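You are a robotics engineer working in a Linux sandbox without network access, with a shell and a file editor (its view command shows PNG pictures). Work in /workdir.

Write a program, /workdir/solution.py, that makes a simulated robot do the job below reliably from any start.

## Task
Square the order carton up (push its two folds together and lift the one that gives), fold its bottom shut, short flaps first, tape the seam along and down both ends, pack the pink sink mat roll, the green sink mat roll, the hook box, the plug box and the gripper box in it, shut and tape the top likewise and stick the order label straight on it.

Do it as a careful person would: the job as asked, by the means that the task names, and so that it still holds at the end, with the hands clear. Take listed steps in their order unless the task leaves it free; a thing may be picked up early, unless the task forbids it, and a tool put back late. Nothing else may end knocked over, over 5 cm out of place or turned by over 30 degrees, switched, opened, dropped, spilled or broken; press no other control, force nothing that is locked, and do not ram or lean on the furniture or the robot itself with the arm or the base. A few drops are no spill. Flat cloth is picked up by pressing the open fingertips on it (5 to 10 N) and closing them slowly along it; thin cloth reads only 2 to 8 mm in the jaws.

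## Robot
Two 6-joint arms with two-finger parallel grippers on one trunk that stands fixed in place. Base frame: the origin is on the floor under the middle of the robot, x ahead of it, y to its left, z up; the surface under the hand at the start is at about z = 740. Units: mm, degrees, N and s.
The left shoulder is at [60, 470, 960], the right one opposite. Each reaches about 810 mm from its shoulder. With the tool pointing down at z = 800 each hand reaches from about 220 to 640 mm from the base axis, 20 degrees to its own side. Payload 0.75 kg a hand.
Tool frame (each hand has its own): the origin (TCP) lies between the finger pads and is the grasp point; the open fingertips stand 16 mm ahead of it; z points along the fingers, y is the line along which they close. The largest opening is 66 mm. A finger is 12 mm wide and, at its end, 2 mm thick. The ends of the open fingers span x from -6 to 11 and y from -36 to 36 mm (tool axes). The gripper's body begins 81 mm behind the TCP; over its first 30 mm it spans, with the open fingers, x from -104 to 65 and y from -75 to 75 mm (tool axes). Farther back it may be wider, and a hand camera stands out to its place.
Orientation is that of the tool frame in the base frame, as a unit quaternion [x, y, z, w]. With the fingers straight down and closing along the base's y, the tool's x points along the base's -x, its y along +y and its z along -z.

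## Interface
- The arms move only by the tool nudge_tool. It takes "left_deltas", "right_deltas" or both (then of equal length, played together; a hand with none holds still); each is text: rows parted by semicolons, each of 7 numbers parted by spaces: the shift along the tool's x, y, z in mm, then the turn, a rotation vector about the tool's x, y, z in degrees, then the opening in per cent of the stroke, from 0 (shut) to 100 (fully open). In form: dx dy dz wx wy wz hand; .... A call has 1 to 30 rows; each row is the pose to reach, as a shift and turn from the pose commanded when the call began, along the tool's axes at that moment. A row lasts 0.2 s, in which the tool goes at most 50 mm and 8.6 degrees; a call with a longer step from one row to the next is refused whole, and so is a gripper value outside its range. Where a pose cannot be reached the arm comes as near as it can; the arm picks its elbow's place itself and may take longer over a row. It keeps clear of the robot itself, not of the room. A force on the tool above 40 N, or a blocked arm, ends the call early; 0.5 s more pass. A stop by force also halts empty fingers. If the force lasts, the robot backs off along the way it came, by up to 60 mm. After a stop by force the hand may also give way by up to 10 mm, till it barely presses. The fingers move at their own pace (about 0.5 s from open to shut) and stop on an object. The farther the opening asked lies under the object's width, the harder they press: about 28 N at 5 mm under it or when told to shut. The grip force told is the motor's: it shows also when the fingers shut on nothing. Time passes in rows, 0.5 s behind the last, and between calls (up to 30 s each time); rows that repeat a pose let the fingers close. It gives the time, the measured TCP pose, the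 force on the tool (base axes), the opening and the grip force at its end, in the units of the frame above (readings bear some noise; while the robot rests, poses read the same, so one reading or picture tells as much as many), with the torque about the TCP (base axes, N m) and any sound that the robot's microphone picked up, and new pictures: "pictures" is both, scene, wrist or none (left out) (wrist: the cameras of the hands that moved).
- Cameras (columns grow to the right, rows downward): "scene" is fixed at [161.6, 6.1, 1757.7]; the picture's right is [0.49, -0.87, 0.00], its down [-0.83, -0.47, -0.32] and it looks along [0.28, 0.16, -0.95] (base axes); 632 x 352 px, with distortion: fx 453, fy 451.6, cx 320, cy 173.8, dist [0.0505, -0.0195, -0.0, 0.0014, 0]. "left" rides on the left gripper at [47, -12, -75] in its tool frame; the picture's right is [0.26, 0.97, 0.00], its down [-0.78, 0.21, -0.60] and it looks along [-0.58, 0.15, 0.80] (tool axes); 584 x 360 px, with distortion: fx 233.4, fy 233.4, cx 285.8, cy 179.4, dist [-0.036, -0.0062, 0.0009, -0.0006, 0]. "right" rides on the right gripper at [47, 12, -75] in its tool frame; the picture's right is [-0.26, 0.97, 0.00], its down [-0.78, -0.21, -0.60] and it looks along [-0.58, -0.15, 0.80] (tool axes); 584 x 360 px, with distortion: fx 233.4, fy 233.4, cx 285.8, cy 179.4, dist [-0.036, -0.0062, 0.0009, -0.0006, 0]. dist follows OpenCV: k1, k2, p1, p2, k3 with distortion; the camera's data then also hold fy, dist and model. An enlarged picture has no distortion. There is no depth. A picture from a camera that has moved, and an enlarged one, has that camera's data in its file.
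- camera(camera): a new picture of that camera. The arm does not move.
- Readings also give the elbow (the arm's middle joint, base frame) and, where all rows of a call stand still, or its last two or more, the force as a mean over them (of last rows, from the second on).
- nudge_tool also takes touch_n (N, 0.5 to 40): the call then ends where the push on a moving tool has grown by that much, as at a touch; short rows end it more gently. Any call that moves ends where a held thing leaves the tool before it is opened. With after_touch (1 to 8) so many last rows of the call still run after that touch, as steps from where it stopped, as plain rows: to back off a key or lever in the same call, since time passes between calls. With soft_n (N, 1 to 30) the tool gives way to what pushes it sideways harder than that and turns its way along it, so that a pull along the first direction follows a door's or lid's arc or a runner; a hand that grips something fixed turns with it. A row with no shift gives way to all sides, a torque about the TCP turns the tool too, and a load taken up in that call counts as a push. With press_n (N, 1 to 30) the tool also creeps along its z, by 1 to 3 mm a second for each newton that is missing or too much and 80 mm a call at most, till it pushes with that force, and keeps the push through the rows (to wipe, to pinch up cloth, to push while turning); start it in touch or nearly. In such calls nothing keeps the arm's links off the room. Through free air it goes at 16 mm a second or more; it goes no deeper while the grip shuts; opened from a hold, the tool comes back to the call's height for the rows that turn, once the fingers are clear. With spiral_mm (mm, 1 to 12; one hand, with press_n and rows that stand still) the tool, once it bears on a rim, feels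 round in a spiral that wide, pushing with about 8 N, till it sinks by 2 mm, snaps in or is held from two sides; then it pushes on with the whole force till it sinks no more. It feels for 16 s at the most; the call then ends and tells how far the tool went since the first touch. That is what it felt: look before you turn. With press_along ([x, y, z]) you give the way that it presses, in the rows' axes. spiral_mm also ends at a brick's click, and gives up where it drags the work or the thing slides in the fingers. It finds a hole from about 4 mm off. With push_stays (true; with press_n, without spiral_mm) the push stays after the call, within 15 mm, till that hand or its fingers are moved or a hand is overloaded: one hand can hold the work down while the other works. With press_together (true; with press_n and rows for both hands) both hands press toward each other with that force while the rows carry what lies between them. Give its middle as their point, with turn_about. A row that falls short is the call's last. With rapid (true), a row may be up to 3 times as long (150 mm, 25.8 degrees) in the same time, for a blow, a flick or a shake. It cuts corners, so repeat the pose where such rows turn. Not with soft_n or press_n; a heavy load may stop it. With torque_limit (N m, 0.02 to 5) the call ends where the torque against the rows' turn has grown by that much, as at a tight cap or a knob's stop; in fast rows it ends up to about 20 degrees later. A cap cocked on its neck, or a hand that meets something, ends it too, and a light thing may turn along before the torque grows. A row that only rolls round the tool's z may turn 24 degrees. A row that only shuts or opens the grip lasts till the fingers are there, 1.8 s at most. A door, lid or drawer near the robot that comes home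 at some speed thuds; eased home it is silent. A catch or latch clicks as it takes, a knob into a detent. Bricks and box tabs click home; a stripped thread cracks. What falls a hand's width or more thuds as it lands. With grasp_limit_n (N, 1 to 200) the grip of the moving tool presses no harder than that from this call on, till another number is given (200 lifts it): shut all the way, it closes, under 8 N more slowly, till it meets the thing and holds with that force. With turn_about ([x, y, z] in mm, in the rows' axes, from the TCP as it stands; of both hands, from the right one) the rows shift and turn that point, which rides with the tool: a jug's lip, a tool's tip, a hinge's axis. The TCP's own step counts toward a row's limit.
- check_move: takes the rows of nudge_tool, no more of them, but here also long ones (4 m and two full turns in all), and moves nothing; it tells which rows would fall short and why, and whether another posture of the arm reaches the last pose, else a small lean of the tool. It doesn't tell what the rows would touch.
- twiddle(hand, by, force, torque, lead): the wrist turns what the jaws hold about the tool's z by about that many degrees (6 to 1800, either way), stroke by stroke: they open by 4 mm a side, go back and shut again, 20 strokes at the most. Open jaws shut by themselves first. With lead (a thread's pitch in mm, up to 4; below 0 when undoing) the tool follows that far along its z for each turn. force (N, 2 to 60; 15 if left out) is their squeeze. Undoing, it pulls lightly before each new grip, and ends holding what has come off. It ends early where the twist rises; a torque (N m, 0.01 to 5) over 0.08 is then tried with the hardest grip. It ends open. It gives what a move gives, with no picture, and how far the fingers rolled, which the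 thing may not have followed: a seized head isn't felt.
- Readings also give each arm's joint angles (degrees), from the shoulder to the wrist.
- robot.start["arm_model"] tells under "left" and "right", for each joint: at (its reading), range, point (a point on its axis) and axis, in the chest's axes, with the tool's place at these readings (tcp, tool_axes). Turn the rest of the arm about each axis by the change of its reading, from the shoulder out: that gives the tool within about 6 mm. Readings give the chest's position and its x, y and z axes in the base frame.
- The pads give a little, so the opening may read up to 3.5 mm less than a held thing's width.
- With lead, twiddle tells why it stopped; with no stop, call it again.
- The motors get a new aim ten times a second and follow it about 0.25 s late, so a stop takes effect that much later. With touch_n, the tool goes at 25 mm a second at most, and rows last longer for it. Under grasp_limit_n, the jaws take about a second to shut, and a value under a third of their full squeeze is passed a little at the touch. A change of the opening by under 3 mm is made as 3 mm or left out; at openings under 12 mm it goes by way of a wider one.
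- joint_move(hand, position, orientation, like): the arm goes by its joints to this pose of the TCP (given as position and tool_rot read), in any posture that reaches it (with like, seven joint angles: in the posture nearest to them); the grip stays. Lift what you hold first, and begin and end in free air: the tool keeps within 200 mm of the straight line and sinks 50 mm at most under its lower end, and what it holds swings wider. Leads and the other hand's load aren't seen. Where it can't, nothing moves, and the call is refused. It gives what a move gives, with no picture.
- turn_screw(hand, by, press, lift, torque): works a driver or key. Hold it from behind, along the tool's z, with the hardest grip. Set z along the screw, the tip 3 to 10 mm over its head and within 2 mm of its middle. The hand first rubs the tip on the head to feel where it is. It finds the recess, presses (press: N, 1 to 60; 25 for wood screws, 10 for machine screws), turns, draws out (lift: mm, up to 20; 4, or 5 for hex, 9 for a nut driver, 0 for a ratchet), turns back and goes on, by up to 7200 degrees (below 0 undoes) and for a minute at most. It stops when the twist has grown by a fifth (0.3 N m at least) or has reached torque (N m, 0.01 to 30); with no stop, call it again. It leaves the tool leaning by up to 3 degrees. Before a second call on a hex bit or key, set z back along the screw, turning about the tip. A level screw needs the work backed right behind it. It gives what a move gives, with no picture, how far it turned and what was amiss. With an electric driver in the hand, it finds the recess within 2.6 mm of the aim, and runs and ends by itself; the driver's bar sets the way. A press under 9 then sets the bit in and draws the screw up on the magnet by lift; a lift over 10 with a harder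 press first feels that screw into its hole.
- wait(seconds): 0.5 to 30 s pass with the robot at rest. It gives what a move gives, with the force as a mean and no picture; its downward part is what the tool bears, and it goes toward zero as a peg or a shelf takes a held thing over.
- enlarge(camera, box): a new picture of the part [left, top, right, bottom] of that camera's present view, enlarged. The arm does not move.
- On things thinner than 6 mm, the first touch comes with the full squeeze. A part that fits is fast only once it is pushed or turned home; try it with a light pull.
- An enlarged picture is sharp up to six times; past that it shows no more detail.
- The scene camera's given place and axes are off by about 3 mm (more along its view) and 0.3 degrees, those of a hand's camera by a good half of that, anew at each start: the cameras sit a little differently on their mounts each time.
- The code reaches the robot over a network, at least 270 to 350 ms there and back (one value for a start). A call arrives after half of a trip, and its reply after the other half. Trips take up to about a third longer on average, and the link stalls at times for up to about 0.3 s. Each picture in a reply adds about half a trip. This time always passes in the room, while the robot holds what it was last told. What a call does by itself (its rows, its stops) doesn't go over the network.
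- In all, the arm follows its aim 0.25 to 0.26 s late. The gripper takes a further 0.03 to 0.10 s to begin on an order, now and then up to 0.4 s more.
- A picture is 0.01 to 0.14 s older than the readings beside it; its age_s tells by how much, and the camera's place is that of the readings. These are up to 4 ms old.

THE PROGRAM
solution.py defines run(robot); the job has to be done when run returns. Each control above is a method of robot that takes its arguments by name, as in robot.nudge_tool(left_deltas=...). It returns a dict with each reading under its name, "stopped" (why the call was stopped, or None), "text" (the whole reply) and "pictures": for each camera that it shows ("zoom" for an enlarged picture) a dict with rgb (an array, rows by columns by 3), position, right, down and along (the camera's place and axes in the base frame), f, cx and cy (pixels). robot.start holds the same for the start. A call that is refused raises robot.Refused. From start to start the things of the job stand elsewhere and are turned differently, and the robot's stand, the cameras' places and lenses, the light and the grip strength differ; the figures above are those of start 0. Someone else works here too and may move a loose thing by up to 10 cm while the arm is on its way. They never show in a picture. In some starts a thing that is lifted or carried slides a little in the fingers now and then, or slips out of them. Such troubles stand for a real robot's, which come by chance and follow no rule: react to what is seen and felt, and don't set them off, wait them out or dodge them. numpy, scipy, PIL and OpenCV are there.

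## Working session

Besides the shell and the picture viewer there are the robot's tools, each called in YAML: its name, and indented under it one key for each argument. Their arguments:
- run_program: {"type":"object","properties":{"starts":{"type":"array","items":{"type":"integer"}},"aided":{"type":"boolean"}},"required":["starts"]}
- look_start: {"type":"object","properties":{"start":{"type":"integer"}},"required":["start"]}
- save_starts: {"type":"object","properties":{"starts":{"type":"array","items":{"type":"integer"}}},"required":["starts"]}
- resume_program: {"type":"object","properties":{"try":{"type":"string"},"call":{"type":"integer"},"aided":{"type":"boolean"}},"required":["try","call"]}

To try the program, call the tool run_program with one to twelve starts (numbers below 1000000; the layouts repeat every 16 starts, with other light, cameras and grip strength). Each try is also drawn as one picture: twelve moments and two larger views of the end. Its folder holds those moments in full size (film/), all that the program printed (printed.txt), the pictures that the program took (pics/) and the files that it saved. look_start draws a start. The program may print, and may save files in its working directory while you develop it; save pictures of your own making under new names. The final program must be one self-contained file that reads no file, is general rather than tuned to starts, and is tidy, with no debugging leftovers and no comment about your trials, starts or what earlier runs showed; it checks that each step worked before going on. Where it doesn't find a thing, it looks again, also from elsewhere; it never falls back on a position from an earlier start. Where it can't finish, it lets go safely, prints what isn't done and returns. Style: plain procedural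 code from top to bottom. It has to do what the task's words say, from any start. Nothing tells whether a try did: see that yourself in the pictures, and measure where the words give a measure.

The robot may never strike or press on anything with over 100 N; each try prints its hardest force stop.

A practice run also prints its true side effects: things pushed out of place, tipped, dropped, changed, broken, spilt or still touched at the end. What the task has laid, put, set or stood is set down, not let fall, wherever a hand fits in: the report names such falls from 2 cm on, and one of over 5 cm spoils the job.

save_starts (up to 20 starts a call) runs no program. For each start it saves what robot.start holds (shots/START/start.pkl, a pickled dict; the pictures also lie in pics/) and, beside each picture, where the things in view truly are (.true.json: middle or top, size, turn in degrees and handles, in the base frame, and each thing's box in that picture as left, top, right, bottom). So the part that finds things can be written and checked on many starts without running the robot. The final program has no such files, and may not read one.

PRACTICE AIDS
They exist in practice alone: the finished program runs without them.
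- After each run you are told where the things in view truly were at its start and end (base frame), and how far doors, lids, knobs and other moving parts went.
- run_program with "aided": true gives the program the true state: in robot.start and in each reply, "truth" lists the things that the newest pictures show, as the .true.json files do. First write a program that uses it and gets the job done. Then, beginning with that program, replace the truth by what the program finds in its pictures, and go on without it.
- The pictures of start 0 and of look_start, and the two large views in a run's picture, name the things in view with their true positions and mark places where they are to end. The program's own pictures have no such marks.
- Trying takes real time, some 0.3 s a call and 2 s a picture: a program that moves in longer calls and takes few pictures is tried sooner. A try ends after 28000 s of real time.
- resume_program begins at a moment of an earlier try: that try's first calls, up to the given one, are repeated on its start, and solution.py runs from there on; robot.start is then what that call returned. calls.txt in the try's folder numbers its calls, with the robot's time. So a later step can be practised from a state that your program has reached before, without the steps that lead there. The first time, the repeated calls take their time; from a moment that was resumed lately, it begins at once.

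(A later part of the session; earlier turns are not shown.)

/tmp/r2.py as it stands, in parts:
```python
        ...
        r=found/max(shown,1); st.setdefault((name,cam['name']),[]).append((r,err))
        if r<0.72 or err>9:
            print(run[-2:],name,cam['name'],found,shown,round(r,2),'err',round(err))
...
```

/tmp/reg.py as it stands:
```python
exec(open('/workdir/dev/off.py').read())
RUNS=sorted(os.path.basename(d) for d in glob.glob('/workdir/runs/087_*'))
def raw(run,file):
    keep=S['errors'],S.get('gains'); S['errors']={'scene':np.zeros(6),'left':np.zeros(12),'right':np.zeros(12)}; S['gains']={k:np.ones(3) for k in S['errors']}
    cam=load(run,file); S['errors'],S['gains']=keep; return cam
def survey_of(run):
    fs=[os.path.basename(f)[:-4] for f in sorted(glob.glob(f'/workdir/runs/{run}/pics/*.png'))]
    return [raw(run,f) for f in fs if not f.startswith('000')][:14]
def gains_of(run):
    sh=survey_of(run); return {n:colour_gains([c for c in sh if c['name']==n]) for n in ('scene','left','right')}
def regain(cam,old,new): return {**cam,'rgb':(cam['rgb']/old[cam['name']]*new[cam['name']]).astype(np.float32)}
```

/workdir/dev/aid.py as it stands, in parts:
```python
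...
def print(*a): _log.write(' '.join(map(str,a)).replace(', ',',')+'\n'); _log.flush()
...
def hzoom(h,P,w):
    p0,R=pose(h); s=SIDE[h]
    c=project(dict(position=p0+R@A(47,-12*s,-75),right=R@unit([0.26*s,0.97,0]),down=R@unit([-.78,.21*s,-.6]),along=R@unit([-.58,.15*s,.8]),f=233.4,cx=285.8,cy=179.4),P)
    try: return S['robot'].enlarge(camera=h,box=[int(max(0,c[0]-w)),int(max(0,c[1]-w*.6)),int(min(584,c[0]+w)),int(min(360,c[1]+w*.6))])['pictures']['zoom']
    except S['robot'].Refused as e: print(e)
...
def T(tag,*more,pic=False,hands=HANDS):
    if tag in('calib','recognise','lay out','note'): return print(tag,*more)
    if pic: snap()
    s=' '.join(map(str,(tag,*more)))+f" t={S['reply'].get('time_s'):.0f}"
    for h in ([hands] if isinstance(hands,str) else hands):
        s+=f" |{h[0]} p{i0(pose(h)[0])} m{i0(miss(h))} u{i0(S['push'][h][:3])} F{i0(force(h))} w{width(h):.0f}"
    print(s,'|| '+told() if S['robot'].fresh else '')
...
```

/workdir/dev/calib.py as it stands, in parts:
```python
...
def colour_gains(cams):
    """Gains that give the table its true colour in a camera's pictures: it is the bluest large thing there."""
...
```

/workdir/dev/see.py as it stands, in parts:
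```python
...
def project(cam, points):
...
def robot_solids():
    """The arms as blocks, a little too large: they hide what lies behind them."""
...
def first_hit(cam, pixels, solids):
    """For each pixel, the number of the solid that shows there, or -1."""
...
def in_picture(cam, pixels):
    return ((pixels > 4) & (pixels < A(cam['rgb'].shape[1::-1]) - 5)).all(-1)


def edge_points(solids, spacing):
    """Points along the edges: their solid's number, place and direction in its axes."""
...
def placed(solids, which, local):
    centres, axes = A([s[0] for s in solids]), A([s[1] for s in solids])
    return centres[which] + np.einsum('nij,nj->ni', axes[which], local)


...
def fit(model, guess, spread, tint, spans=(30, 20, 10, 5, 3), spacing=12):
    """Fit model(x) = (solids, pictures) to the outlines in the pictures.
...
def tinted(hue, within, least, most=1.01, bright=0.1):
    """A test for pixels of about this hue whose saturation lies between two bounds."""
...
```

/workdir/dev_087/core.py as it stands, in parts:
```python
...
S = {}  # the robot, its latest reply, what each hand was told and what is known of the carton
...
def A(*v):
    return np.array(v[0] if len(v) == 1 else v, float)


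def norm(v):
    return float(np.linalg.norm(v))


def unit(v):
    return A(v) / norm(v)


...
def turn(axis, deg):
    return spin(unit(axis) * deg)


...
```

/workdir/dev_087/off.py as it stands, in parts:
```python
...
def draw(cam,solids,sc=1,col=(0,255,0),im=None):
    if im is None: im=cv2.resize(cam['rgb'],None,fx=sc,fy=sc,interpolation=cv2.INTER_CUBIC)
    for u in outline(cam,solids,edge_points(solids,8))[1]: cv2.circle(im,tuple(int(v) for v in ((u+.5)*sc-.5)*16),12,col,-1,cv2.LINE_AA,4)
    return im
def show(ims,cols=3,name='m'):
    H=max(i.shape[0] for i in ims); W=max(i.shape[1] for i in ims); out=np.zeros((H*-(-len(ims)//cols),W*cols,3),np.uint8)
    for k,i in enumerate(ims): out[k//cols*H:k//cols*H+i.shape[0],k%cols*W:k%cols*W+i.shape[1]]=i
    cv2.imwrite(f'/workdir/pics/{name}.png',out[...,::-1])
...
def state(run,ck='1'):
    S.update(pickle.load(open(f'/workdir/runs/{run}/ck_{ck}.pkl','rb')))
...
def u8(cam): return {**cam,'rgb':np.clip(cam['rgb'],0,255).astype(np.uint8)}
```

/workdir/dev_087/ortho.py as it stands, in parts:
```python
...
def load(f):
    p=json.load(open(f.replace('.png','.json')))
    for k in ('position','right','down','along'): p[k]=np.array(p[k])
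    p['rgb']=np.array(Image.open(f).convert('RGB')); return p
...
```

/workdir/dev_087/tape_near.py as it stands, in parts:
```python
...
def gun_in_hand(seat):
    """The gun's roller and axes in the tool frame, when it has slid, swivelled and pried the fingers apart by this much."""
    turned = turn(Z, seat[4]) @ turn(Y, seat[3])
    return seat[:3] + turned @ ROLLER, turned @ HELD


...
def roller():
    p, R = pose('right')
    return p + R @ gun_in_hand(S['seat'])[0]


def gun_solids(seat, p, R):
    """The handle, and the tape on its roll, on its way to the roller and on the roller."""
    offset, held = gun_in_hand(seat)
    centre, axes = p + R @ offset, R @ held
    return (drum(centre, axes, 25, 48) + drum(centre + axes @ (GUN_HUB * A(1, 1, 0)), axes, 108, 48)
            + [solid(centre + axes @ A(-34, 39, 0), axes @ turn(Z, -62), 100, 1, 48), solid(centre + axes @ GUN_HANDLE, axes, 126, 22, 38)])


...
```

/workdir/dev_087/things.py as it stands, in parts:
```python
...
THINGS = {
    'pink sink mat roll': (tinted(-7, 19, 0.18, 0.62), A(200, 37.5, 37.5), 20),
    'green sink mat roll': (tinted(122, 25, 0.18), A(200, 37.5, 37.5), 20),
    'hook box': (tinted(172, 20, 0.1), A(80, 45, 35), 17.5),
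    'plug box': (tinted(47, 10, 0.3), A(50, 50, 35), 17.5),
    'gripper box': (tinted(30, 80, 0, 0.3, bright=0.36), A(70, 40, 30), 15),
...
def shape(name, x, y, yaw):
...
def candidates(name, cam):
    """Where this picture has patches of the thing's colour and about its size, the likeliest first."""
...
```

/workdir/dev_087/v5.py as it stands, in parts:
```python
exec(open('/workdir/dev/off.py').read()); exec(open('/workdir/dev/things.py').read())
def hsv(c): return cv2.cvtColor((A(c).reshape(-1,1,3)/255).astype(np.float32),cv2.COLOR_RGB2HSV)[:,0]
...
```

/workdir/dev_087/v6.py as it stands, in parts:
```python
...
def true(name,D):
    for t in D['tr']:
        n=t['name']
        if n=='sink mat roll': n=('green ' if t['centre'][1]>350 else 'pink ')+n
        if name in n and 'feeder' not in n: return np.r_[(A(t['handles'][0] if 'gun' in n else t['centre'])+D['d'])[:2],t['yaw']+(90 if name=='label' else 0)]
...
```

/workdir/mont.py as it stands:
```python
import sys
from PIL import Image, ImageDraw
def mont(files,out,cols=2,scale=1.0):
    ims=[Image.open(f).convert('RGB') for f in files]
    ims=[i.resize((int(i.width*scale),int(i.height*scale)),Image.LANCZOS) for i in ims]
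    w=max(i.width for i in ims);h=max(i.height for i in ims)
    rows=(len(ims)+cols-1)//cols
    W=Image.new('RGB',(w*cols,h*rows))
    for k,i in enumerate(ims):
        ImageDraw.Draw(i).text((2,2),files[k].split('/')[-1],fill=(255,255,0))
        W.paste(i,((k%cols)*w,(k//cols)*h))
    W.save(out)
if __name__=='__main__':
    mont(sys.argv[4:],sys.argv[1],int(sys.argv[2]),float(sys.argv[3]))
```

```bash
cd /workdir; sed -i "s/if r<0.72 or err>9:/if (r<0.72 or err>9) and name!='label' and not(name=='tape gun' and r>.66) and len(ims)<12:/" /tmp/r2.py; python3 /tmp/r2.py >/dev/null; grep -n "green\|note" runs/087_start25/log.txt | tail -32 | cut -c1-150
```

```text
191:note seat [-13.3,0.4,-4.3,11.9,0.9] [[40,71],[49,88],[4,7]] handle[31.5,8.0,-15.0] centre[-62.0,25.3,-12.0]
197:note seat [-18.8,-1.5,-3.6,14.2,2.5] [[59,85],[54,96],[6,9]] handle[27.8,7.4,-16.4] centre[-65.7,25.2,-9.2]
200:note seat [-18.5,-1.3,-3.8,14.2,2.5] [[44,74],[59,125],[6,9]] handle[27.1,7.8,-15.1] centre[-65.3,25.6,-8.6]
216:note seat [-19.3,1.4,-4.1,13.5,-0.9] [[83,136],[0,0],[4,5]] handle[26.7,7.2,-17.5] centre[-66.3,24.9,-10.7]
248:note packed pink sink mat roll 0.0
251:note hover 120 [[410,310,760],[410,385,760]]
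253:note hover 45 [[410,310,760],[410,385,760]]
258:note packed pink sink mat roll 0.93
259:note [('sink',[385,-60,768])]
261:note packed green sink mat roll 0.0
262:recognise green sink mat roll scene [405.0,387.7,-0.2] 134.0 156.0 
263:recognise green sink mat roll left [403.3,387.6,0.2] 92.0 156.0 
264:note hover 120 [[385,-60,768],[410,385,760]]
265:recognise green sink mat roll left [478.7,387.9,0.3] 70.0 195.0 
266:recognise green sink mat roll scene [405.0,387.7,-0.2] 136.0 156.0 
267:recognise green sink mat roll left [401.6,387.8,-0.0] 88.0 154.0 
268:note hover 120 [[385,-60,768],[410,385,760]]
269:recognise green sink mat roll left [469.0,387.5,-0.3] 56.0 176.0 
270:recognise green sink mat roll scene [404.9,387.7,-0.2] 135.0 156.0 
271:recognise green sink mat roll left [401.8,387.6,-0.2] 87.0 154.0 
272:note hover 120 [[385,-60,768],[410,385,760]]
273:recognise green sink mat roll left [467.5,387.3,-0.6] 81.0 211.0 
274:recognise green sink mat roll scene [405.0,387.7,-0.2] 135.0 156.0 
275:recognise green sink mat roll left [402.1,387.6,-0.4] 90.0 156.0 
276:note hover 120 [[385,-60,768],[410,385,760]]
277:recognise green sink mat roll left [478.2,387.2,-0.4] 48.0 176.0 
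278:recognise green sink mat roll scene [405.1,387.7,-0.2] 138.0 156.0 
279:recognise green sink mat roll left [401.7,387.6,0.0] 93.0 156.0 
280:note hover 120 [[385,-60,768],[410,385,760]]
281:recognise green sink mat roll left [474.3,387.9,0.1] 80.0 208.0 
282:recognise green sink mat roll scene [405.0,387.7,-0.2] 137.0 156.0 
283:Stopped,as the green sink mat roll could not be made out from close by. Not done: pack the goods; shut and tape the top; stick the label on.
```

View /workdir/pics/m.png

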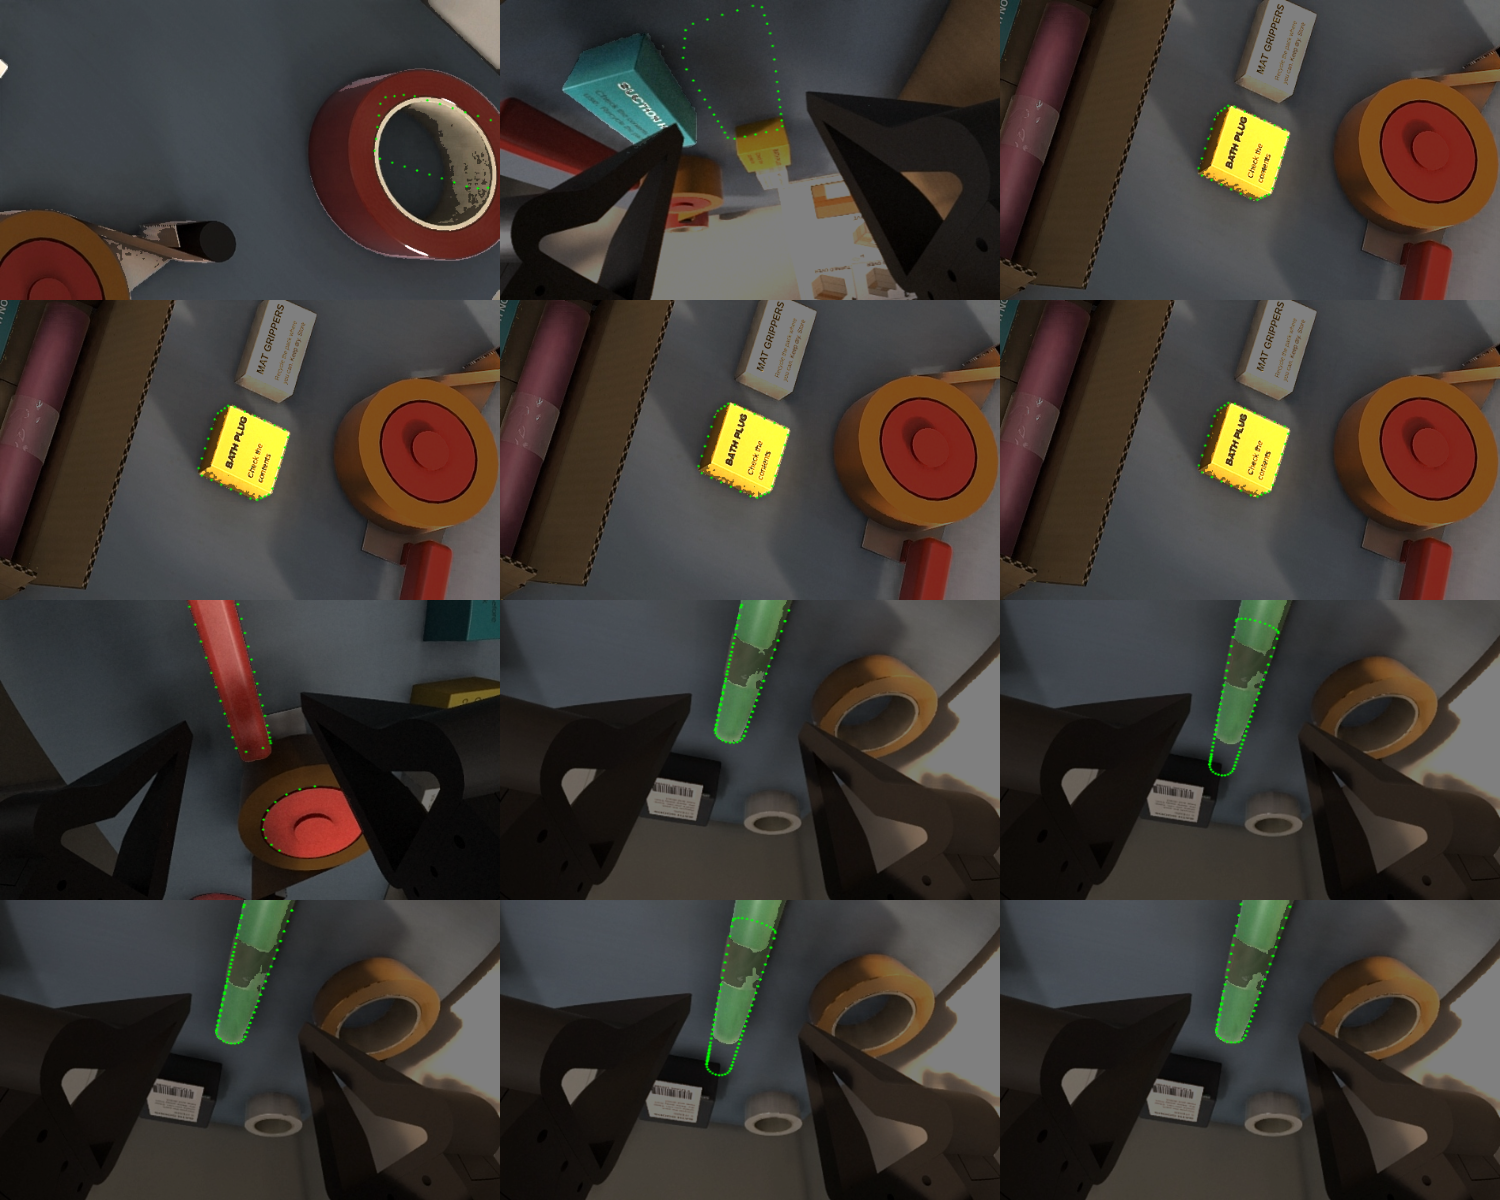

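```bash
cd /workdir; python3 - <<'E'
p='dev/things.py'; s=open(p).read()
s=s.replace("tinted(-7, 19, 0.18, 0.62)","tinted(-6, 20, 0.15, 0.62)").replace("tinted(122, 25, 0.18)","tinted(114, 34, 0.13)").replace("tinted(172, 20, 0.1)","tinted(174, 19, 0.14)").replace("tinted(47, 10, 0.3)","tinted(47, 11, 0.33)")
open(p,'w').write(s)
E
cat > /tmp/r3.py <<'E'
exec(open('/tmp/reg.py').read())
ims=[]; cnt={}
for s in range(56):
    d=pickle.load(open(f'/workdir/shots/{s}/start.pkl','rb')); S['reply']=d
    c=d['pictures']['scene']; cam={**c,'name':'scene','hiding':robot_solids(),**{k:A(c[k]) for k in ('position','right','down','along')}}
    cam['rgb']=(cam['rgb']*colour_gains([cam])).astype(np.float32)
    tr=json.load(open(f'/workdir/shots/{s}/pics/000_scene.true.json')); tr=tr if isinstance(tr,list) else tr['things']
    rolls=sorted([o for o in tr if o['name']=='sink mat roll'],key=lambda o:o['centre'][1])
    for name in THINGS:
        if 'roll' in name: tt=rolls
        else: tt=[o for o in tr if o['name'].endswith(name)]
        if not tt or (len(tt)<2 and 'roll' in name): continue
        if 'roll' in name: tt=[tt[name[0]=='g']]
        o=tt[0]; P=A(o['centre'])
        if name=='tape gun':
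            u=unit(P-A(o['handles'][0])); P=P+turn(Z,-11.5)@u*36+turn(Z,78.5)@u*9; P[2]=796
        sol=shape(name,*P[:2],o['yaw'] if name!='label' else o['yaw']+90)[:6]
        px=project(cam,placed(sol,*edge_points(sol,10)[:2]))
        vis=(in_picture(cam,px)&(first_hit(cam,px,cam['hiding'])<0)).mean()
        if vis<0.85: continue
        cs=candidates(name,cam); e=[norm(c[:2]-P[:2]) for c in cs]
        ok=bool(e) and min(e)<22
        k=cnt.setdefault(name,[0,0,0]); k[0]+=1; k[1]+=ok; k[2]+=ok and e[0]<22
        if not ok:
            print(s,name,np.round(e))
            im=u8(cam)['rgb']; im[~THINGS[name][0](cam['rgb'])]//=2; m=np.clip(project(cam,P).astype(int),(75,45),(632-75,352-45))
            im=cv2.resize(im[m[1]-45:m[1]+45,m[0]-75:m[0]+75],None,fx=2.5,fy=2.5); cv2.putText(im,f'{s} {name}',(3,15),0,.5,(255,255,0)); ims.append(im)
print(cnt)
if ims: show(ims[:20],4)
E
python3 /tmp/r3.py
```

```text
50 green sink mat roll [24.]
50 gripper box [ 25. 370. 240.]
51 gripper box [ 27. 695.]
53 label [217.]
{'label': [23, 22, 22], 'pink sink mat roll': [16, 16, 16], 'green sink mat roll': [6, 5, 5], 'gripper box': [32, 30, 27], 'tape gun': [5, 5, 5], 'plug box': [11, 11, 11], 'hook box': [6, 6, 6]}
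```

View /workdir/pics/m.png

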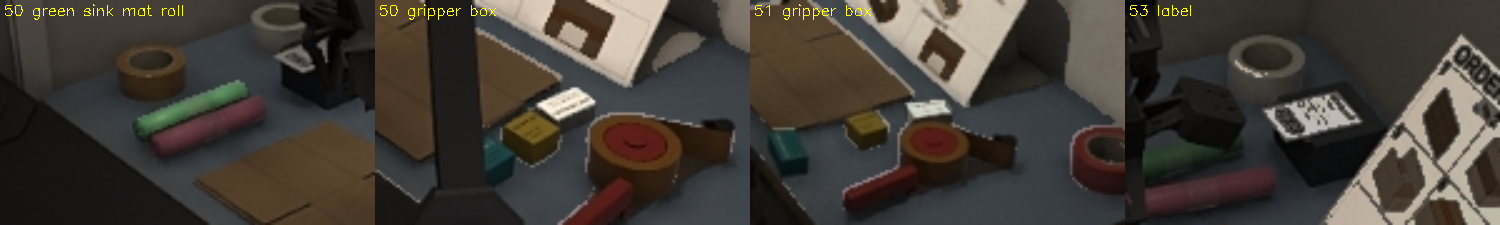

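```bash
cd /workdir; grep -n "STOP\|>>" runs/087_start26/log.txt | cut -c1-260 | tail -12; n=$(grep -n "STOP" runs/087_start26/log.txt | head -1 | cut -d: -f1); sed -n "$((n-12)),$((n+8))p" runs/087_start26/log.txt | cut -c1-230; echo; grep -n -B2 -A2 "STOP" runs/087_start20/log.txt | cut -c1-260
```

```text
80:   >> heard: rip
88:   >> heard: rip
96:   >> heard: rip
105:   >> heard: rip
107:   >> heard: rip
109:   >> heard: rip
111:   >> heard: rip
113:   >> heard: rip
115:   >> heard: rip
118:   >> heard: snap
153:   >> stopped in row 1 (right hand): the held thing left the tool; the commanded pose is now the measured one
154:STOP stopped in row 1 (right hand): the held thing left the tool; the commanded pose is now the measured one
recognise tape gun right [572.5,-408.6,343.1] 44.0 59.0 
note hover 45 [[538,-403,769]]
gun t=623 |l p[417,-12,947] m[1,2,4] u[0,0,0] F[3,-4,22] w66 |r p[479,-409,758] m[0,-1,0] u[0,0,0] F[1,-2,6] w22 || BB=90 FB=90 LB=90 RB=90 sh=90
gun up t=638 |l p[416,-12,947] m[1,2,4] u[0,0,0] F[1,-2,22] w66 |r p[474,-255,1120] m[-4,-6,2] u[0,0,0] F[1,-1,-8] w23 || BB=90 FB=90 LB=90 RB=90 sh=90
note seat [0.7,-0.8,-0.2,3.3,1.3] [[18,118],[0,0],[6,7]] handle[32.5,-3.2,42.4] centre[-59.1,13.5,23.8]
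note seat [-0.3,-1.0,0.2,1.9,0.9] [[95,168],[30,124],[5,9]] handle[29.0,-3.8,44.0] centre[-59.3,12.8,14.5]
roll 147 -50 0 [0,2,0] [-1,-2,0] tz-0.29/0.04 q4=114 true [145,10,-51] low -68.0 n [1.5,9.6] t=653 |r p[568,-38,1077] m[3,3,0] u[0,0,0] F[-10,-4,-3] w22 || BB=90 FB=90 LB=90 RB=90 sh=90 in[406,-8,921],-14
note seat [-0.5,-1.5,0.9,4.9,1.2] [[24,102],[17,71],[5,9]] handle[29.8,-4.1,44.9] centre[-58.4,12.9,14.8]
roll 145 -50 0 [1,1,-5] [-2,-3,5] tz-0.47/0.16 q4=115 true [144,6,-56] low -74.0 n [1.4,10.3] t=660 |r p[568,-39,1071] m[5,3,-5] u[0,0,0] F[10,5,-5] w22 || BB=90 FB=90 LB=90 RB=90 sh=90 in[406,-8,921],-14
roll 141 -50 0 [3,-1,-2] [-4,-1,8] tz-0.46/0.11 q4=115 true [142,4,-53] low -71.0 n [1.1,10.2] t=661 |r p[565,-41,1074] m[7,1,-8] u[0,0,0] F[11,4,-6] w22 || BB=90 FB=90 LB=90 RB=90 sh=90 in[406,-8,921],-14
roll 121 -50 3 [-25,13,6] [-3,-11,1] tz-0.13/-0.09 q4=118 true [142,-30,-65] low -98.0 n [-9.0,26.0] t=662 |r p[529,-18,1082] m[-7,17,-2] u[0,0,0] F[8,5,-2] w0 || BB=90 FB=90 LB=90 RB=90 sh=90 in[406,-8,921],-14
   >> stopped in row 1 (right hand): the held thing left the tool; the commanded pose is now the measured one
STOP stopped in row 1 (right hand): the held thing left the tool; the commanded pose is now the measured one
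roll 145 -50 0 [-59,19,16] [15,-13,-4] tz0.00/0.03 q4=118 t=663 |r p[520,-12,1092] m[0,0,0] u[0,0,0] F[1,1,1] w0 || BB=90 FB=90 LB=90 RB=90 sh=90 in[406,-8,921],-14
Stopped,as the tape gun slipped from the fingers. Not done: shut and tape the bottom; turn it over; pack the goods; shut and tape the top; stick the label on.

272-gripped hook box t=1046 |r p[320,-230,770] m[0,-1,-2] u[0,0,0] F[0,2,2] w44 || FB=90 FT=-17 LB=90 RB=90 sh=89 in[385,-7,748],180
273-   >> stopped in row 5 (right hand): the held thing left the tool; the commanded pose is now the measured one
274:STOP stopped in row 5 (right hand): the held thing left the tool; the commanded pose is now the measured one
275-  look standing [380,-5,0,91,0,0,-18,-18] -> [380.1,-4.9,0.2,90.6] [3,0,-16,-17] [[127,161]] || BT=-18 in[385,-7,748],180
276-note packed hook box 0.0
```

```bash
cd /workdir; grep "note seat\|^gun" runs/087_start26/log.txt | cut -c1-130 | head -12;  grep "note seat" runs/087_start23/log.txt | cut -c1-130 | head -3; ls runs/087_start26/pics/*.png | tail -14 | xargs -n1 basename | tr '\n' ' '; python3 mont.py pics/m.png 3 0.8 $(ls runs/087_start26/pics/*.png | tail -12)
```

```text
gun t=403 |l p[402,-19,947] m[0,0,4] u[-12,5,-33] F[2,-2,20] w66 |r p[439,-402,758] m[0,-1,0] u[0,0,0] F[2,1,6] w22 || BB=90 FB=90
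gun up t=418 |l p[402,-19,947] m[0,0,4] u[-12,5,-33] F[2,-2,19] w66 |r p[476,-254,1120] m[-2,-5,2] u[0,0,0] F[1,-1,-8] w22 || BB=9
note seat [-7.4,0.8,1.2,4.1,0.5] [[57,118],[0,0],[3,5]] handle[35.7,0.7,-0.8] centre[-57.3,17.0,-9.1]
note seat [-4.8,0.9,2.8,3.5,0.8] [[101,150],[70,124],[3,8]] handle[35.0,-0.4,-1.6] centre[-58.6,15.4,-10.4]
note seat [-3.0,-0.4,2.2,4.2,1.6] [[44,92],[52,69],[3,7]] handle[35.3,-0.3,-1.2] centre[-57.9,16.1,-8.7]
note seat [-2.4,-0.2,3.1,3.4,1.3] [[149,219],[52,77],[3,7]] handle[33.7,-0.5,-0.9] centre[-59.7,17.8,-9.6]
note seat [-1.8,-0.9,3.0,3.2,1.2] [[113,161],[57,81],[3,7]] handle[34.1,-1.7,-1.3] centre[-58.8,17.2,-9.9]
note seat [-2.2,0.0,3.1,2.6,1.5] [[186,254],[55,92],[3,7]] handle[31.7,-0.3,-1.4] centre[-61.5,18.1,-11.0]
note seat [-3.9,-0.1,2.9,2.7,1.3] [[90,144],[56,96],[2,8]] handle[32.4,-1.7,-0.7] centre[-60.5,16.9,-10.5]
note seat [-5.5,0.3,2.7,2.8,1.6] [[182,283],[54,105],[4,8]] handle[30.8,-1.1,-1.1] centre[-62.5,17.5,-10.0]
note seat [-9.3,-0.1,3.2,2.3,1.5] [[100,148],[127,215],[4,8]] handle[31.0,-1.5,-1.1] centre[-62.0,16.0,-10.6]
note seat [-14.1,0.4,4.3,-1.1,-0.0] [[53,134],[0,0],[5,5]] handle[31.4,0.1,-0.1] centre[-61.8,17.1,-12.7]
note seat [-0.4,2.8,-0.0,8.6,0.9] [[48,127],[0,0],[2,4]] handle[40.5,0.6,-16.1] centre[-53.5,17.2,-17.3]
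note seat [-0.8,2.4,2.9,5.6,1.5] [[54,146],[45,117],[5,7]] handle[38.7,2.7,-16.3] centre[-54.7,19.1,-17.8]
note seat [-0.7,1.9,3.4,6.0,2.0] [[41,110],[21,74],[6,7]] handle[39.0,1.5,-17.0] centre[-54.8,17.5,-18.2]
364_right.png 367_right.png 377_zoom.png 378_left.png 379_right.png 383_zoom.png 384_left.png 385_right.png 388_zoom.png 389_left.png 390_right.png 395_zoom.png 396_left.png 397_right.png 
```

View /workdir/pics/m.png

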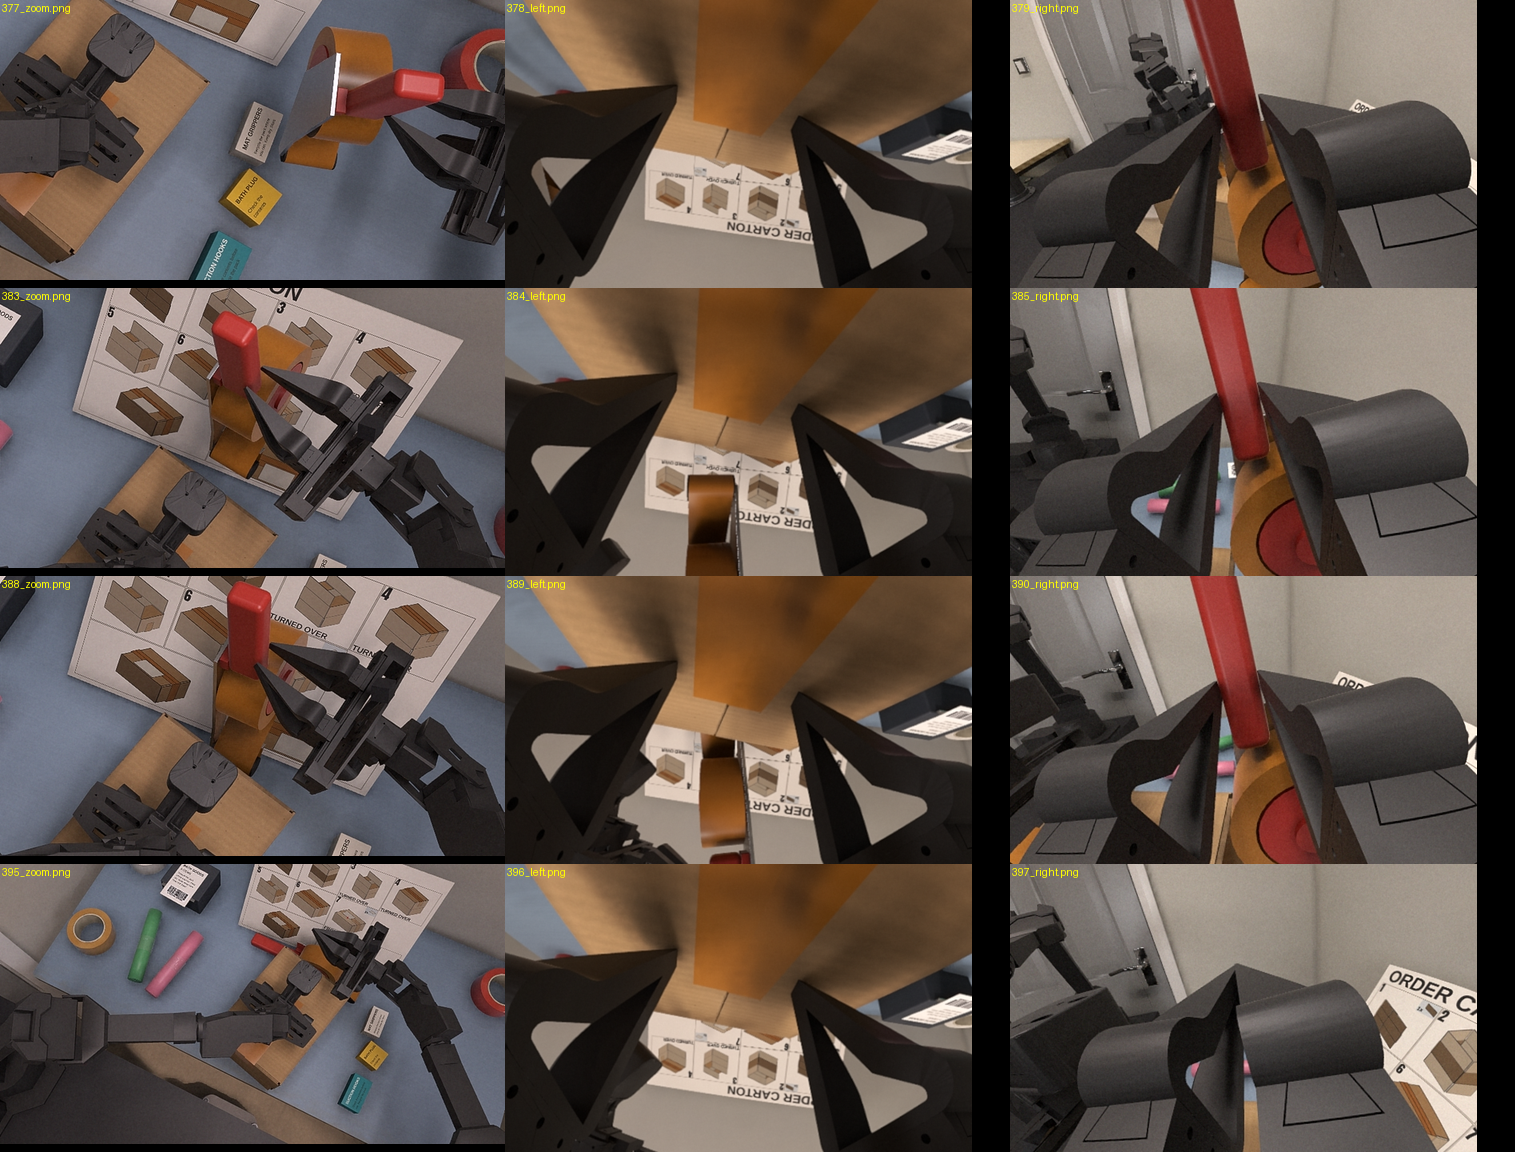

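```bash
cd /workdir; grep -n "tape gun\|^gun\|hover" runs/087_start26/log.txt | cut -c1-120 | sed 's/|l.*|r/|r/' ; for r in 18 19 20 22 23 24 25 27 29; do echo "== $r"; grep -A1 "^gun up\|^gun down" runs/087_start$r/log.txt | grep -o "handle.*" | tr '\n' ' '; echo; grep "hover 45" runs/087_start$r/log.txt | grep -o "\[\[[0-9]*,-[34][0-9]*,769\]\]" | tr '\n' ' '; echo; done; tail -30 runs/087_start26/printed.txt | cut -c1-200
```

```text
67:recognise tape gun scene [537.9,-397.6,344.7] 77.0 101.0 
68:recognise tape gun right [533.7,-401.6,343.4] 69.0 73.0 
69:note hover 120 [[499,-395,769]]
70:recognise tape gun right [532.0,-400.7,343.4] 45.0 57.0 
71:note hover 45 [[499,-395,769]]
72:gun t=403 |r p[439,-402,758] m[0,-1,0] u[0,0,0] F[2,1,6] w22 |
73:gun up t=418 |r p[476,-254,1120] m[-2,-5,2] u[0,0,0] F[1,-1,-8
121:gun down t=518 |r p[427,-392,771] m[1,6,6] u[0,0,0] F[-10,-2,18
139:recognise tape gun scene [575.1,-407.7,343.2] 78.0 100.0 
140:recognise tape gun right [572.6,-410.7,342.6] 83.0 87.0 
141:note hover 120 [[538,-403,769]]
142:recognise tape gun right [572.5,-408.6,343.1] 44.0 59.0 
143:note hover 45 [[538,-403,769]]
144:gun t=623 |r p[479,-409,758] m[0,-1,0] u[0,0,0] F[1,-2,6] w22 || 
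145:gun up t=638 |r p[474,-255,1120] m[-4,-6,2] u[0,0,0] F[1,-1,-8] w
156:Stopped,as the tape gun slipped from the fingers. Not done: shut and tape the bottom; turn it over; pack the goods; 
== 18
handle[36.4,-1.7,-8.2] centre[-57.7,14.1,-17.3] handle[38.5,0.2,-8.2] centre[-55.7,15.1,-12.0] 
[[458,-358,769]] [[454,-358,769]] 
== 19
handle[39.3,2.0,-12.3] centre[-53.9,18.6,-17.0] 
[[458,-358,769]] 
== 20
handle[37.5,3.7,-18.7] centre[-56.2,20.7,-20.4] handle[39.1,3.7,-11.7] centre[-53.8,20.7,-17.0] handle[39.1,4.6,-11.8] centre[-54.4,20.4,-18.4] handle[39.4,3.4,-10.6] centre[-53.9,20.0,-20.1] 
[[459,-358,769]] [[474,-360,769]] [[449,-361,769]] [[453,-364,769]] 
== 22
handle[39.2,5.7,-9.5] centre[-54.4,20.3,-15.8] handle[38.7,4.9,-7.4] centre[-54.6,20.1,-16.0] 
[[458,-358,769]] [[453,-362,769]] 
== 23
handle[40.5,0.6,-16.1] centre[-53.5,17.2,-17.3] handle[41.7,1.3,-15.0] centre[-51.7,17.1,-19.8] handle[43.3,1.5,-14.1] centre[-49.9,17.0,-20.2] handle[37.9,1.0,-14.1] centre[-56.1,15.2,-17.9] handle[38.2,1.2,-20.6] centre[-54.9,17.9,-20.1] 
[[458,-358,769]] [[463,-357,769]] [[459,-357,769]] [[455,-358,769]] [[456,-359,769]] 
== 24
handle[37.1,4.7,0.7] centre[-56.5,20.2,-0.3] handle[33.4,5.3,-1.1] centre[-60.4,20.4,-1.9] 
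[[458,-358,769]] [[454,-357,769]] 
== 25
handle[39.3,8.6,-13.4] centre[-54.2,25.2,-19.4] handle[38.1,8.0,-13.8] centre[-55.4,25.0,-16.9] 
[[458,-358,769]] [[451,-359,769]] 
== 27
handle[35.4,3.6,-13.5] centre[-58.4,20.6,-14.1] 
[[536,-372,769]] 
== 29
handle[37.0,-0.9,-7.5] centre[-55.5,16.1,-14.9] handle[37.3,-0.5,-8.1] centre[-55.7,15.4,-12.1] handle[37.2,-0.4,-7.8] centre[-56.7,16.1,-13.2] handle[34.9,-0.4,-8.7] centre[-58.3,15.9,-13.1] 
[[458,-358,769]] [[454,-361,769]] [[451,-361,769]] [[455,-361,769]] 
```

```bash
cd /workdir; sed -n 116,126p runs/087_start26/log.txt | cut -c1-220; ls runs/087_start26/pics/*.png | xargs -n1 basename | tail -40 | tr '\n' ' '; ls runs/087_start26/film; cat runs/087_start26/printed.txt | head; sed -n '368,378p' runs/087_start26/calls.txt | cut -c1-200
```

```text
roll -28 14 6 [1,0,-1] [-6,3,-1] tz-0.06/0.17 q4=124 true [-26,3,13] low -1.0 n [-1.1,-0.5] t=484 |r p[395,-11,1146] m[5,-5,0] u[0,0,0] F[6,3,4] w22 || BB=90 FB=90 LB=90 RB=90 sh=90 in[389,-17,921],176
roll -32 45 0 [-8,1,-10] [3,2,9] tz-0.36/0.25 q4=121 true [-39,4,34] low 20.0 n [0.0,0.0] t=486 |r p[364,-5,1170] m[1,-1,-9] u[0,0,0] F[4,5,-6] w22 || BB=90 FB=90 LB=90 RB=90 sh=90 in[389,-17,921],176
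   >> heard: snap
roll -45 130 0 [-2,-1,1] [4,3,9] tz-0.36/0.12 q4=107 true [-46,-13,130] low 116.0 n [-0.7,0.4] t=489 |r p[357,-21,1265] m[0,-2,-9] u[0,0,0] F[0,0,-8] w22 || BB=90 FB=90 LB=90 RB=90 sh=90 in[389,-17,921],176
note seat [-14.1,0.4,4.3,-1.1,-0.0] [[53,134],[0,0],[5,5]] handle[31.4,0.1,-0.1] centre[-61.8,17.1,-12.7]
gun down t=518 |l p[242,452,1113] m[-8,2,-7] u[0,0,0] F[2,-1,0] w66 |r p[427,-392,771] m[1,6,6] u[0,0,0] F[-10,-2,18] w22 || BB=90 LB=90 sh=90 in[389,-15,921],176
  look standing [390,-16,-5,90,90,90,90,90] -> [389.7,-18.8,-4.2,89.5] [90,90,90,90] [[103,131]] ||  in[389,-15,921],176
  tape [11,8,-1,0,-1,1] [2,7,-1,-1,-2,0]
  tape [13,14,15,15,16,17] [-5,-9,-14,-18,-18,-22]
MISS right [ -2.  -2. -17.  -0.   0.   0.] [0. 1. 3.] time_s: 535.8
left_position: [238.1,458.0,1114.6]
264_zoom.png 266_left.png 267_right.png 269_zoom.png 270_left.png 271_right.png 276_zoom.png 277_left.png 278_right.png 281_zoom.png 282_left.png 283_right.png 305_zoom.png 306_left.png 307_right.png 322_zoom.png 323_zoom.png 326_right.png 335_zoom.png 338_zoom.png 342_zoom.png 348_zoom.png 350_zoom.png 354_zoom.png 360_scene.png 361_zoom.png 364_right.png 367_right.png 377_zoom.png 378_left.png 379_right.png 383_zoom.png 384_left.png 385_right.png 388_zoom.png 389_left.png 390_right.png 395_zoom.png 396_left.png 397_right.png 00_0s.png
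01_28s.png
02_69s.png
03_103s.png
04_131s.png
05_166s.png
06_220s.png
07_277s.png
08_345s.png
09_425s.png
10_555s.png
11_665s.png
```

```bash
cd /workdir; P=runs/087_start26/pics; python3 mont.py pics/m.png 3 0.8 $P/305_zoom.png $P/322_zoom.png $P/335_zoom.png $P/354_zoom.png $P/360_scene.png $P/367_right.png; sed -n '366,380p' runs/087_start26/calls.txt | cut -c1-160; cat runs/087_start26/calls.txt | wc -l
```

```text
354
```

View /workdir/pics/m.png

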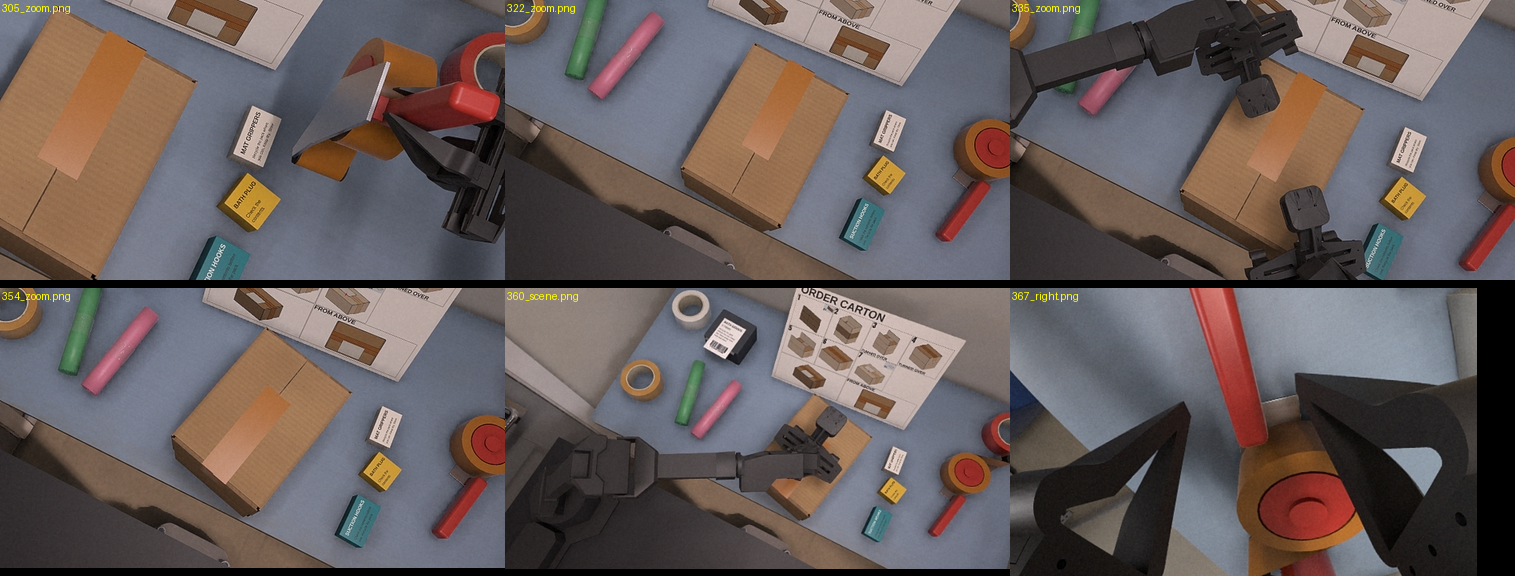

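```bash
cd /workdir; cat > /tmp/g1.py <<'E'
exec(open('/workdir/dev/off.py').read())
for lay in range(16):
    th={}
    for s in range(lay,56,16):
        for n in ('scene','left','right'):
            tr=json.load(open(f'/workdir/shots/{s}/pics/000_{n}.true.json')); tr=tr if isinstance(tr,list) else tr['things']
            for o in tr: th.setdefault(o['name'],{})[s]=o
    g=list(th['red tape gun'].values())[0]; names=[n for n in th if 'tape' in n and 'gun' not in n]
    P,h=A(g['centre']),A(g['handles'][0]); u=turn(Z,-11.5)@unit(P-h); v=np.cross(Z,u); roller=P+141.5*u-51*v
    print(lay,'gun',P[:2].round(),round(np.degrees(np.arctan2(u[1],u[0]))),'roller',roller[:2].round(),[(n,[np.round(o['centre']).astype(int).tolist() for o in th[n].values()][0],list(th[n].values())[0].get('size')) for n in names if 'red' in n])
E
python3 /tmp/g1.py; python3 mont.py pics/m.png 2 1.2 runs/087_start26/film/08_345s.png runs/087_start26/film/10_555s.png
```

```text
Traceback (most recent call last):
  File "/tmp/g1.py", line 8, in <module>
    g=list(th['red tape gun'].values())[0]; names=[n for n in th if 'tape' in n and 'gun' not in n]
           ~~^^^^^^^^^^^^^^^^
KeyError: 'red tape gun'
```

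View /workdir/pics/m.png

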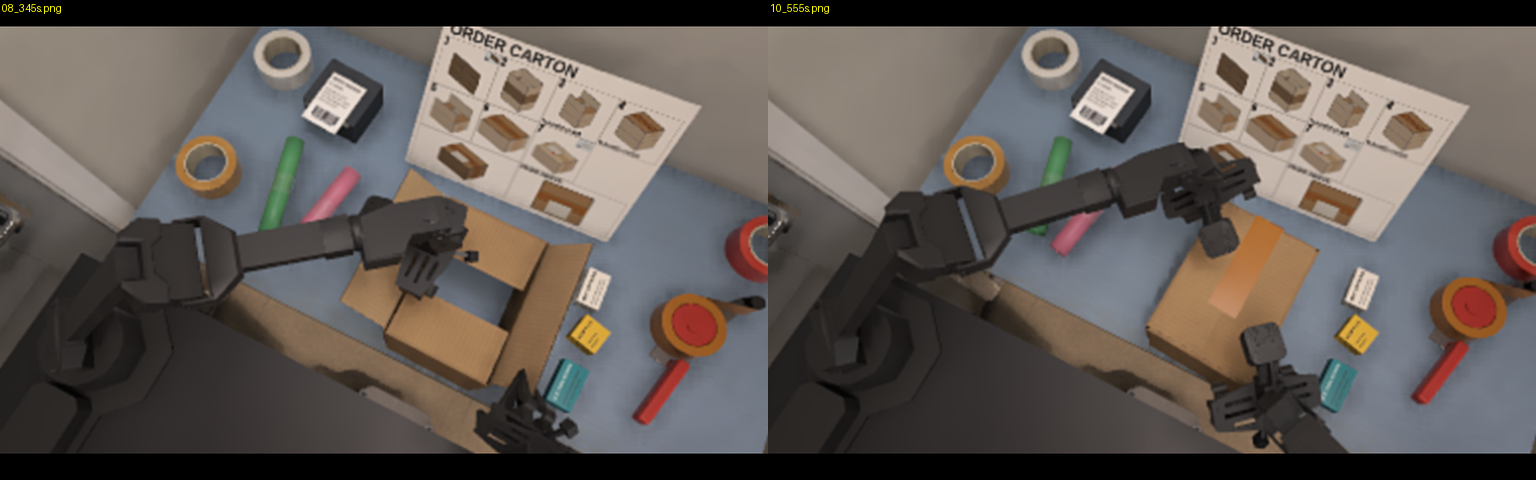

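```bash
cd /workdir; cat > /tmp/r4.py <<'E'
exec(open('/tmp/reg.py').read())
data=[]
for run in RUNS:
    if not os.path.exists(f'/workdir/runs/{run}/gun.pkl'): continue
    state(run); old=S['gains']; new=gains_of(run)
    for k,(cams,(p,R),tr,seat,panels) in enumerate(pickle.load(open(f'/workdir/runs/{run}/gun.pkl','rb'))):
        g=tr.get('red tape gun')
        if g is None: continue
        cs=[]
        for c in cams:
            c=regain(c,old,new); c['rgb']=cv2.imencode('.jpg',np.clip(c['rgb'],0,255).astype(np.uint8),[1,96])[1]; cs.append(c)
        data.append(dict(run=run[-2:],k=k,cams=cs,p=p,R=R,seat=seat,handle=R.T@(A(g['handles'][0])-p),centre=R.T@(A(g['centre'])-p)))
pickle.dump(data,open('/tmp/guns.pkl','wb')); print(len(data))
E
python3 /tmp/r4.py; cat > /tmp/g2.py <<'E'
exec(open('/tmp/reg.py').read())
D=pickle.load(open('/tmp/guns.pkl','rb'))
def cams_of(d): return [{**c,'rgb':cv2.imdecode(c['rgb'],1).astype(np.float32)} for c in d['cams']]
def tint(rgb): return tinted(29, 11, 0.58)(rgb) | THINGS['tape gun'][0](rgb)
def err(d,seat):
    o,h=gun_in_hand(seat); return np.r_[o+h@A(-230,33,0)-d['handle'],o+h@A(-141.5,51,0)-d['centre']]
E
cat > /tmp/g3.py <<'E'
exec(open('/tmp/g2.py').read())
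ims=[]
for d in [d for d in D if d['run']=='26'][-3:]+[d for d in D if d['run']=='23'][1:2]:
    cams=cams_of(d); p,R=d['p'],d['R']
    res=[]
    for z in (0,20,40):
        x,f=fit(lambda x:(gun_solids(x,p,R),cams),A(0,0,z,3,0),(8,2,8,6,5),tint,spans=(40,25,15,8,4),spacing=5)
        print(d['run'],d['k'],x.round(1),f.tolist(),err(d,x).round()); res.append((f[:,0].sum()/(f[:,1].sum()+40),x))
    x=max(res,key=lambda r:r[0])[1]
    for c in cams:
        m=tint(c['rgb']); u=u8(c); u['rgb'][~m]//=2; ims.append(cv2.resize(draw(u,gun_solids(x,p,R)),(500,290)))
show(ims,3)
E
python3 /tmp/g3.py
```

```text
256
26 10 [-0.6 -0.6 -0.9  3.3  0.7] [[19.0, 118.0], [0.0, 0.0], [5.0, 6.0]] [  3.   3. -50.   6.   3. -42.]
26 10 [-1.2 -1.1 17.1 -1.6  1.2] [[24.0, 131.0], [0.0, 0.0], [7.0, 9.0]] [  3.   3. -29.   7.   2. -28.]
26 10 [-7.9 -0.9 31.8  3.5  0.6] [[25.0, 135.0], [0.0, 0.0], [11.0, 14.0]] [ -4.   3. -18.  -1.   3.  -9.]
26 11 [-0.6 -1.   0.8  1.8  0.9] [[101.0, 160.0], [30.0, 125.0], [5.0, 9.0]] [  7.   3. -49.   7.   3. -32.]
26 11 [-9.7 -1.4 35.1 -8.5  0.8] [[83.0, 138.0], [52.0, 114.0], [8.0, 21.0]] [-2.  3. -8.  2.  3. -7.]
26 11 [-9.8 -1.4 35.2 -8.6  0.8] [[85.0, 138.0], [53.0, 113.0], [10.0, 22.0]] [-2.  3. -8.  2.  3. -7.]
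26 12 [-11.2  -1.2  34.   -7.9   0.2] [[65.0, 99.0], [79.0, 103.0], [11.0, 22.0]] [ -4.   3. -11.  -0.   4.  -8.]
26 12 [-9.5 -1.7 35.  -8.2  0.9] [[64.0, 99.0], [81.0, 106.0], [14.0, 21.0]] [-3.  3. -9.  1.  3. -7.]
26 12 [-10.1  -0.   35.7  -8.5   1.8] [[64.0, 101.0], [75.0, 99.0], [14.0, 20.0]] [-3.  5. -8.  1.  4. -7.]
23 1 [-1.5  2.5  4.5  5.   1. ] [[62.0, 149.0], [40.0, 117.0], [7.0, 7.0]] [-4.  0. 13.  1.  0.  7.]
23 1 [-1.7  1.4  7.1  4.2  0.5] [[85.0, 173.0], [43.0, 118.0], [5.0, 10.0]] [-4. -1. 16.  1. -0.  9.]
23 1 [-10.   -1.7  37.1  -5.1  -0.7] [[62.0, 140.0], [46.0, 130.0], [0.0, 16.0]] [-12.  -5.  52.  -4.  -2.  30.]
```

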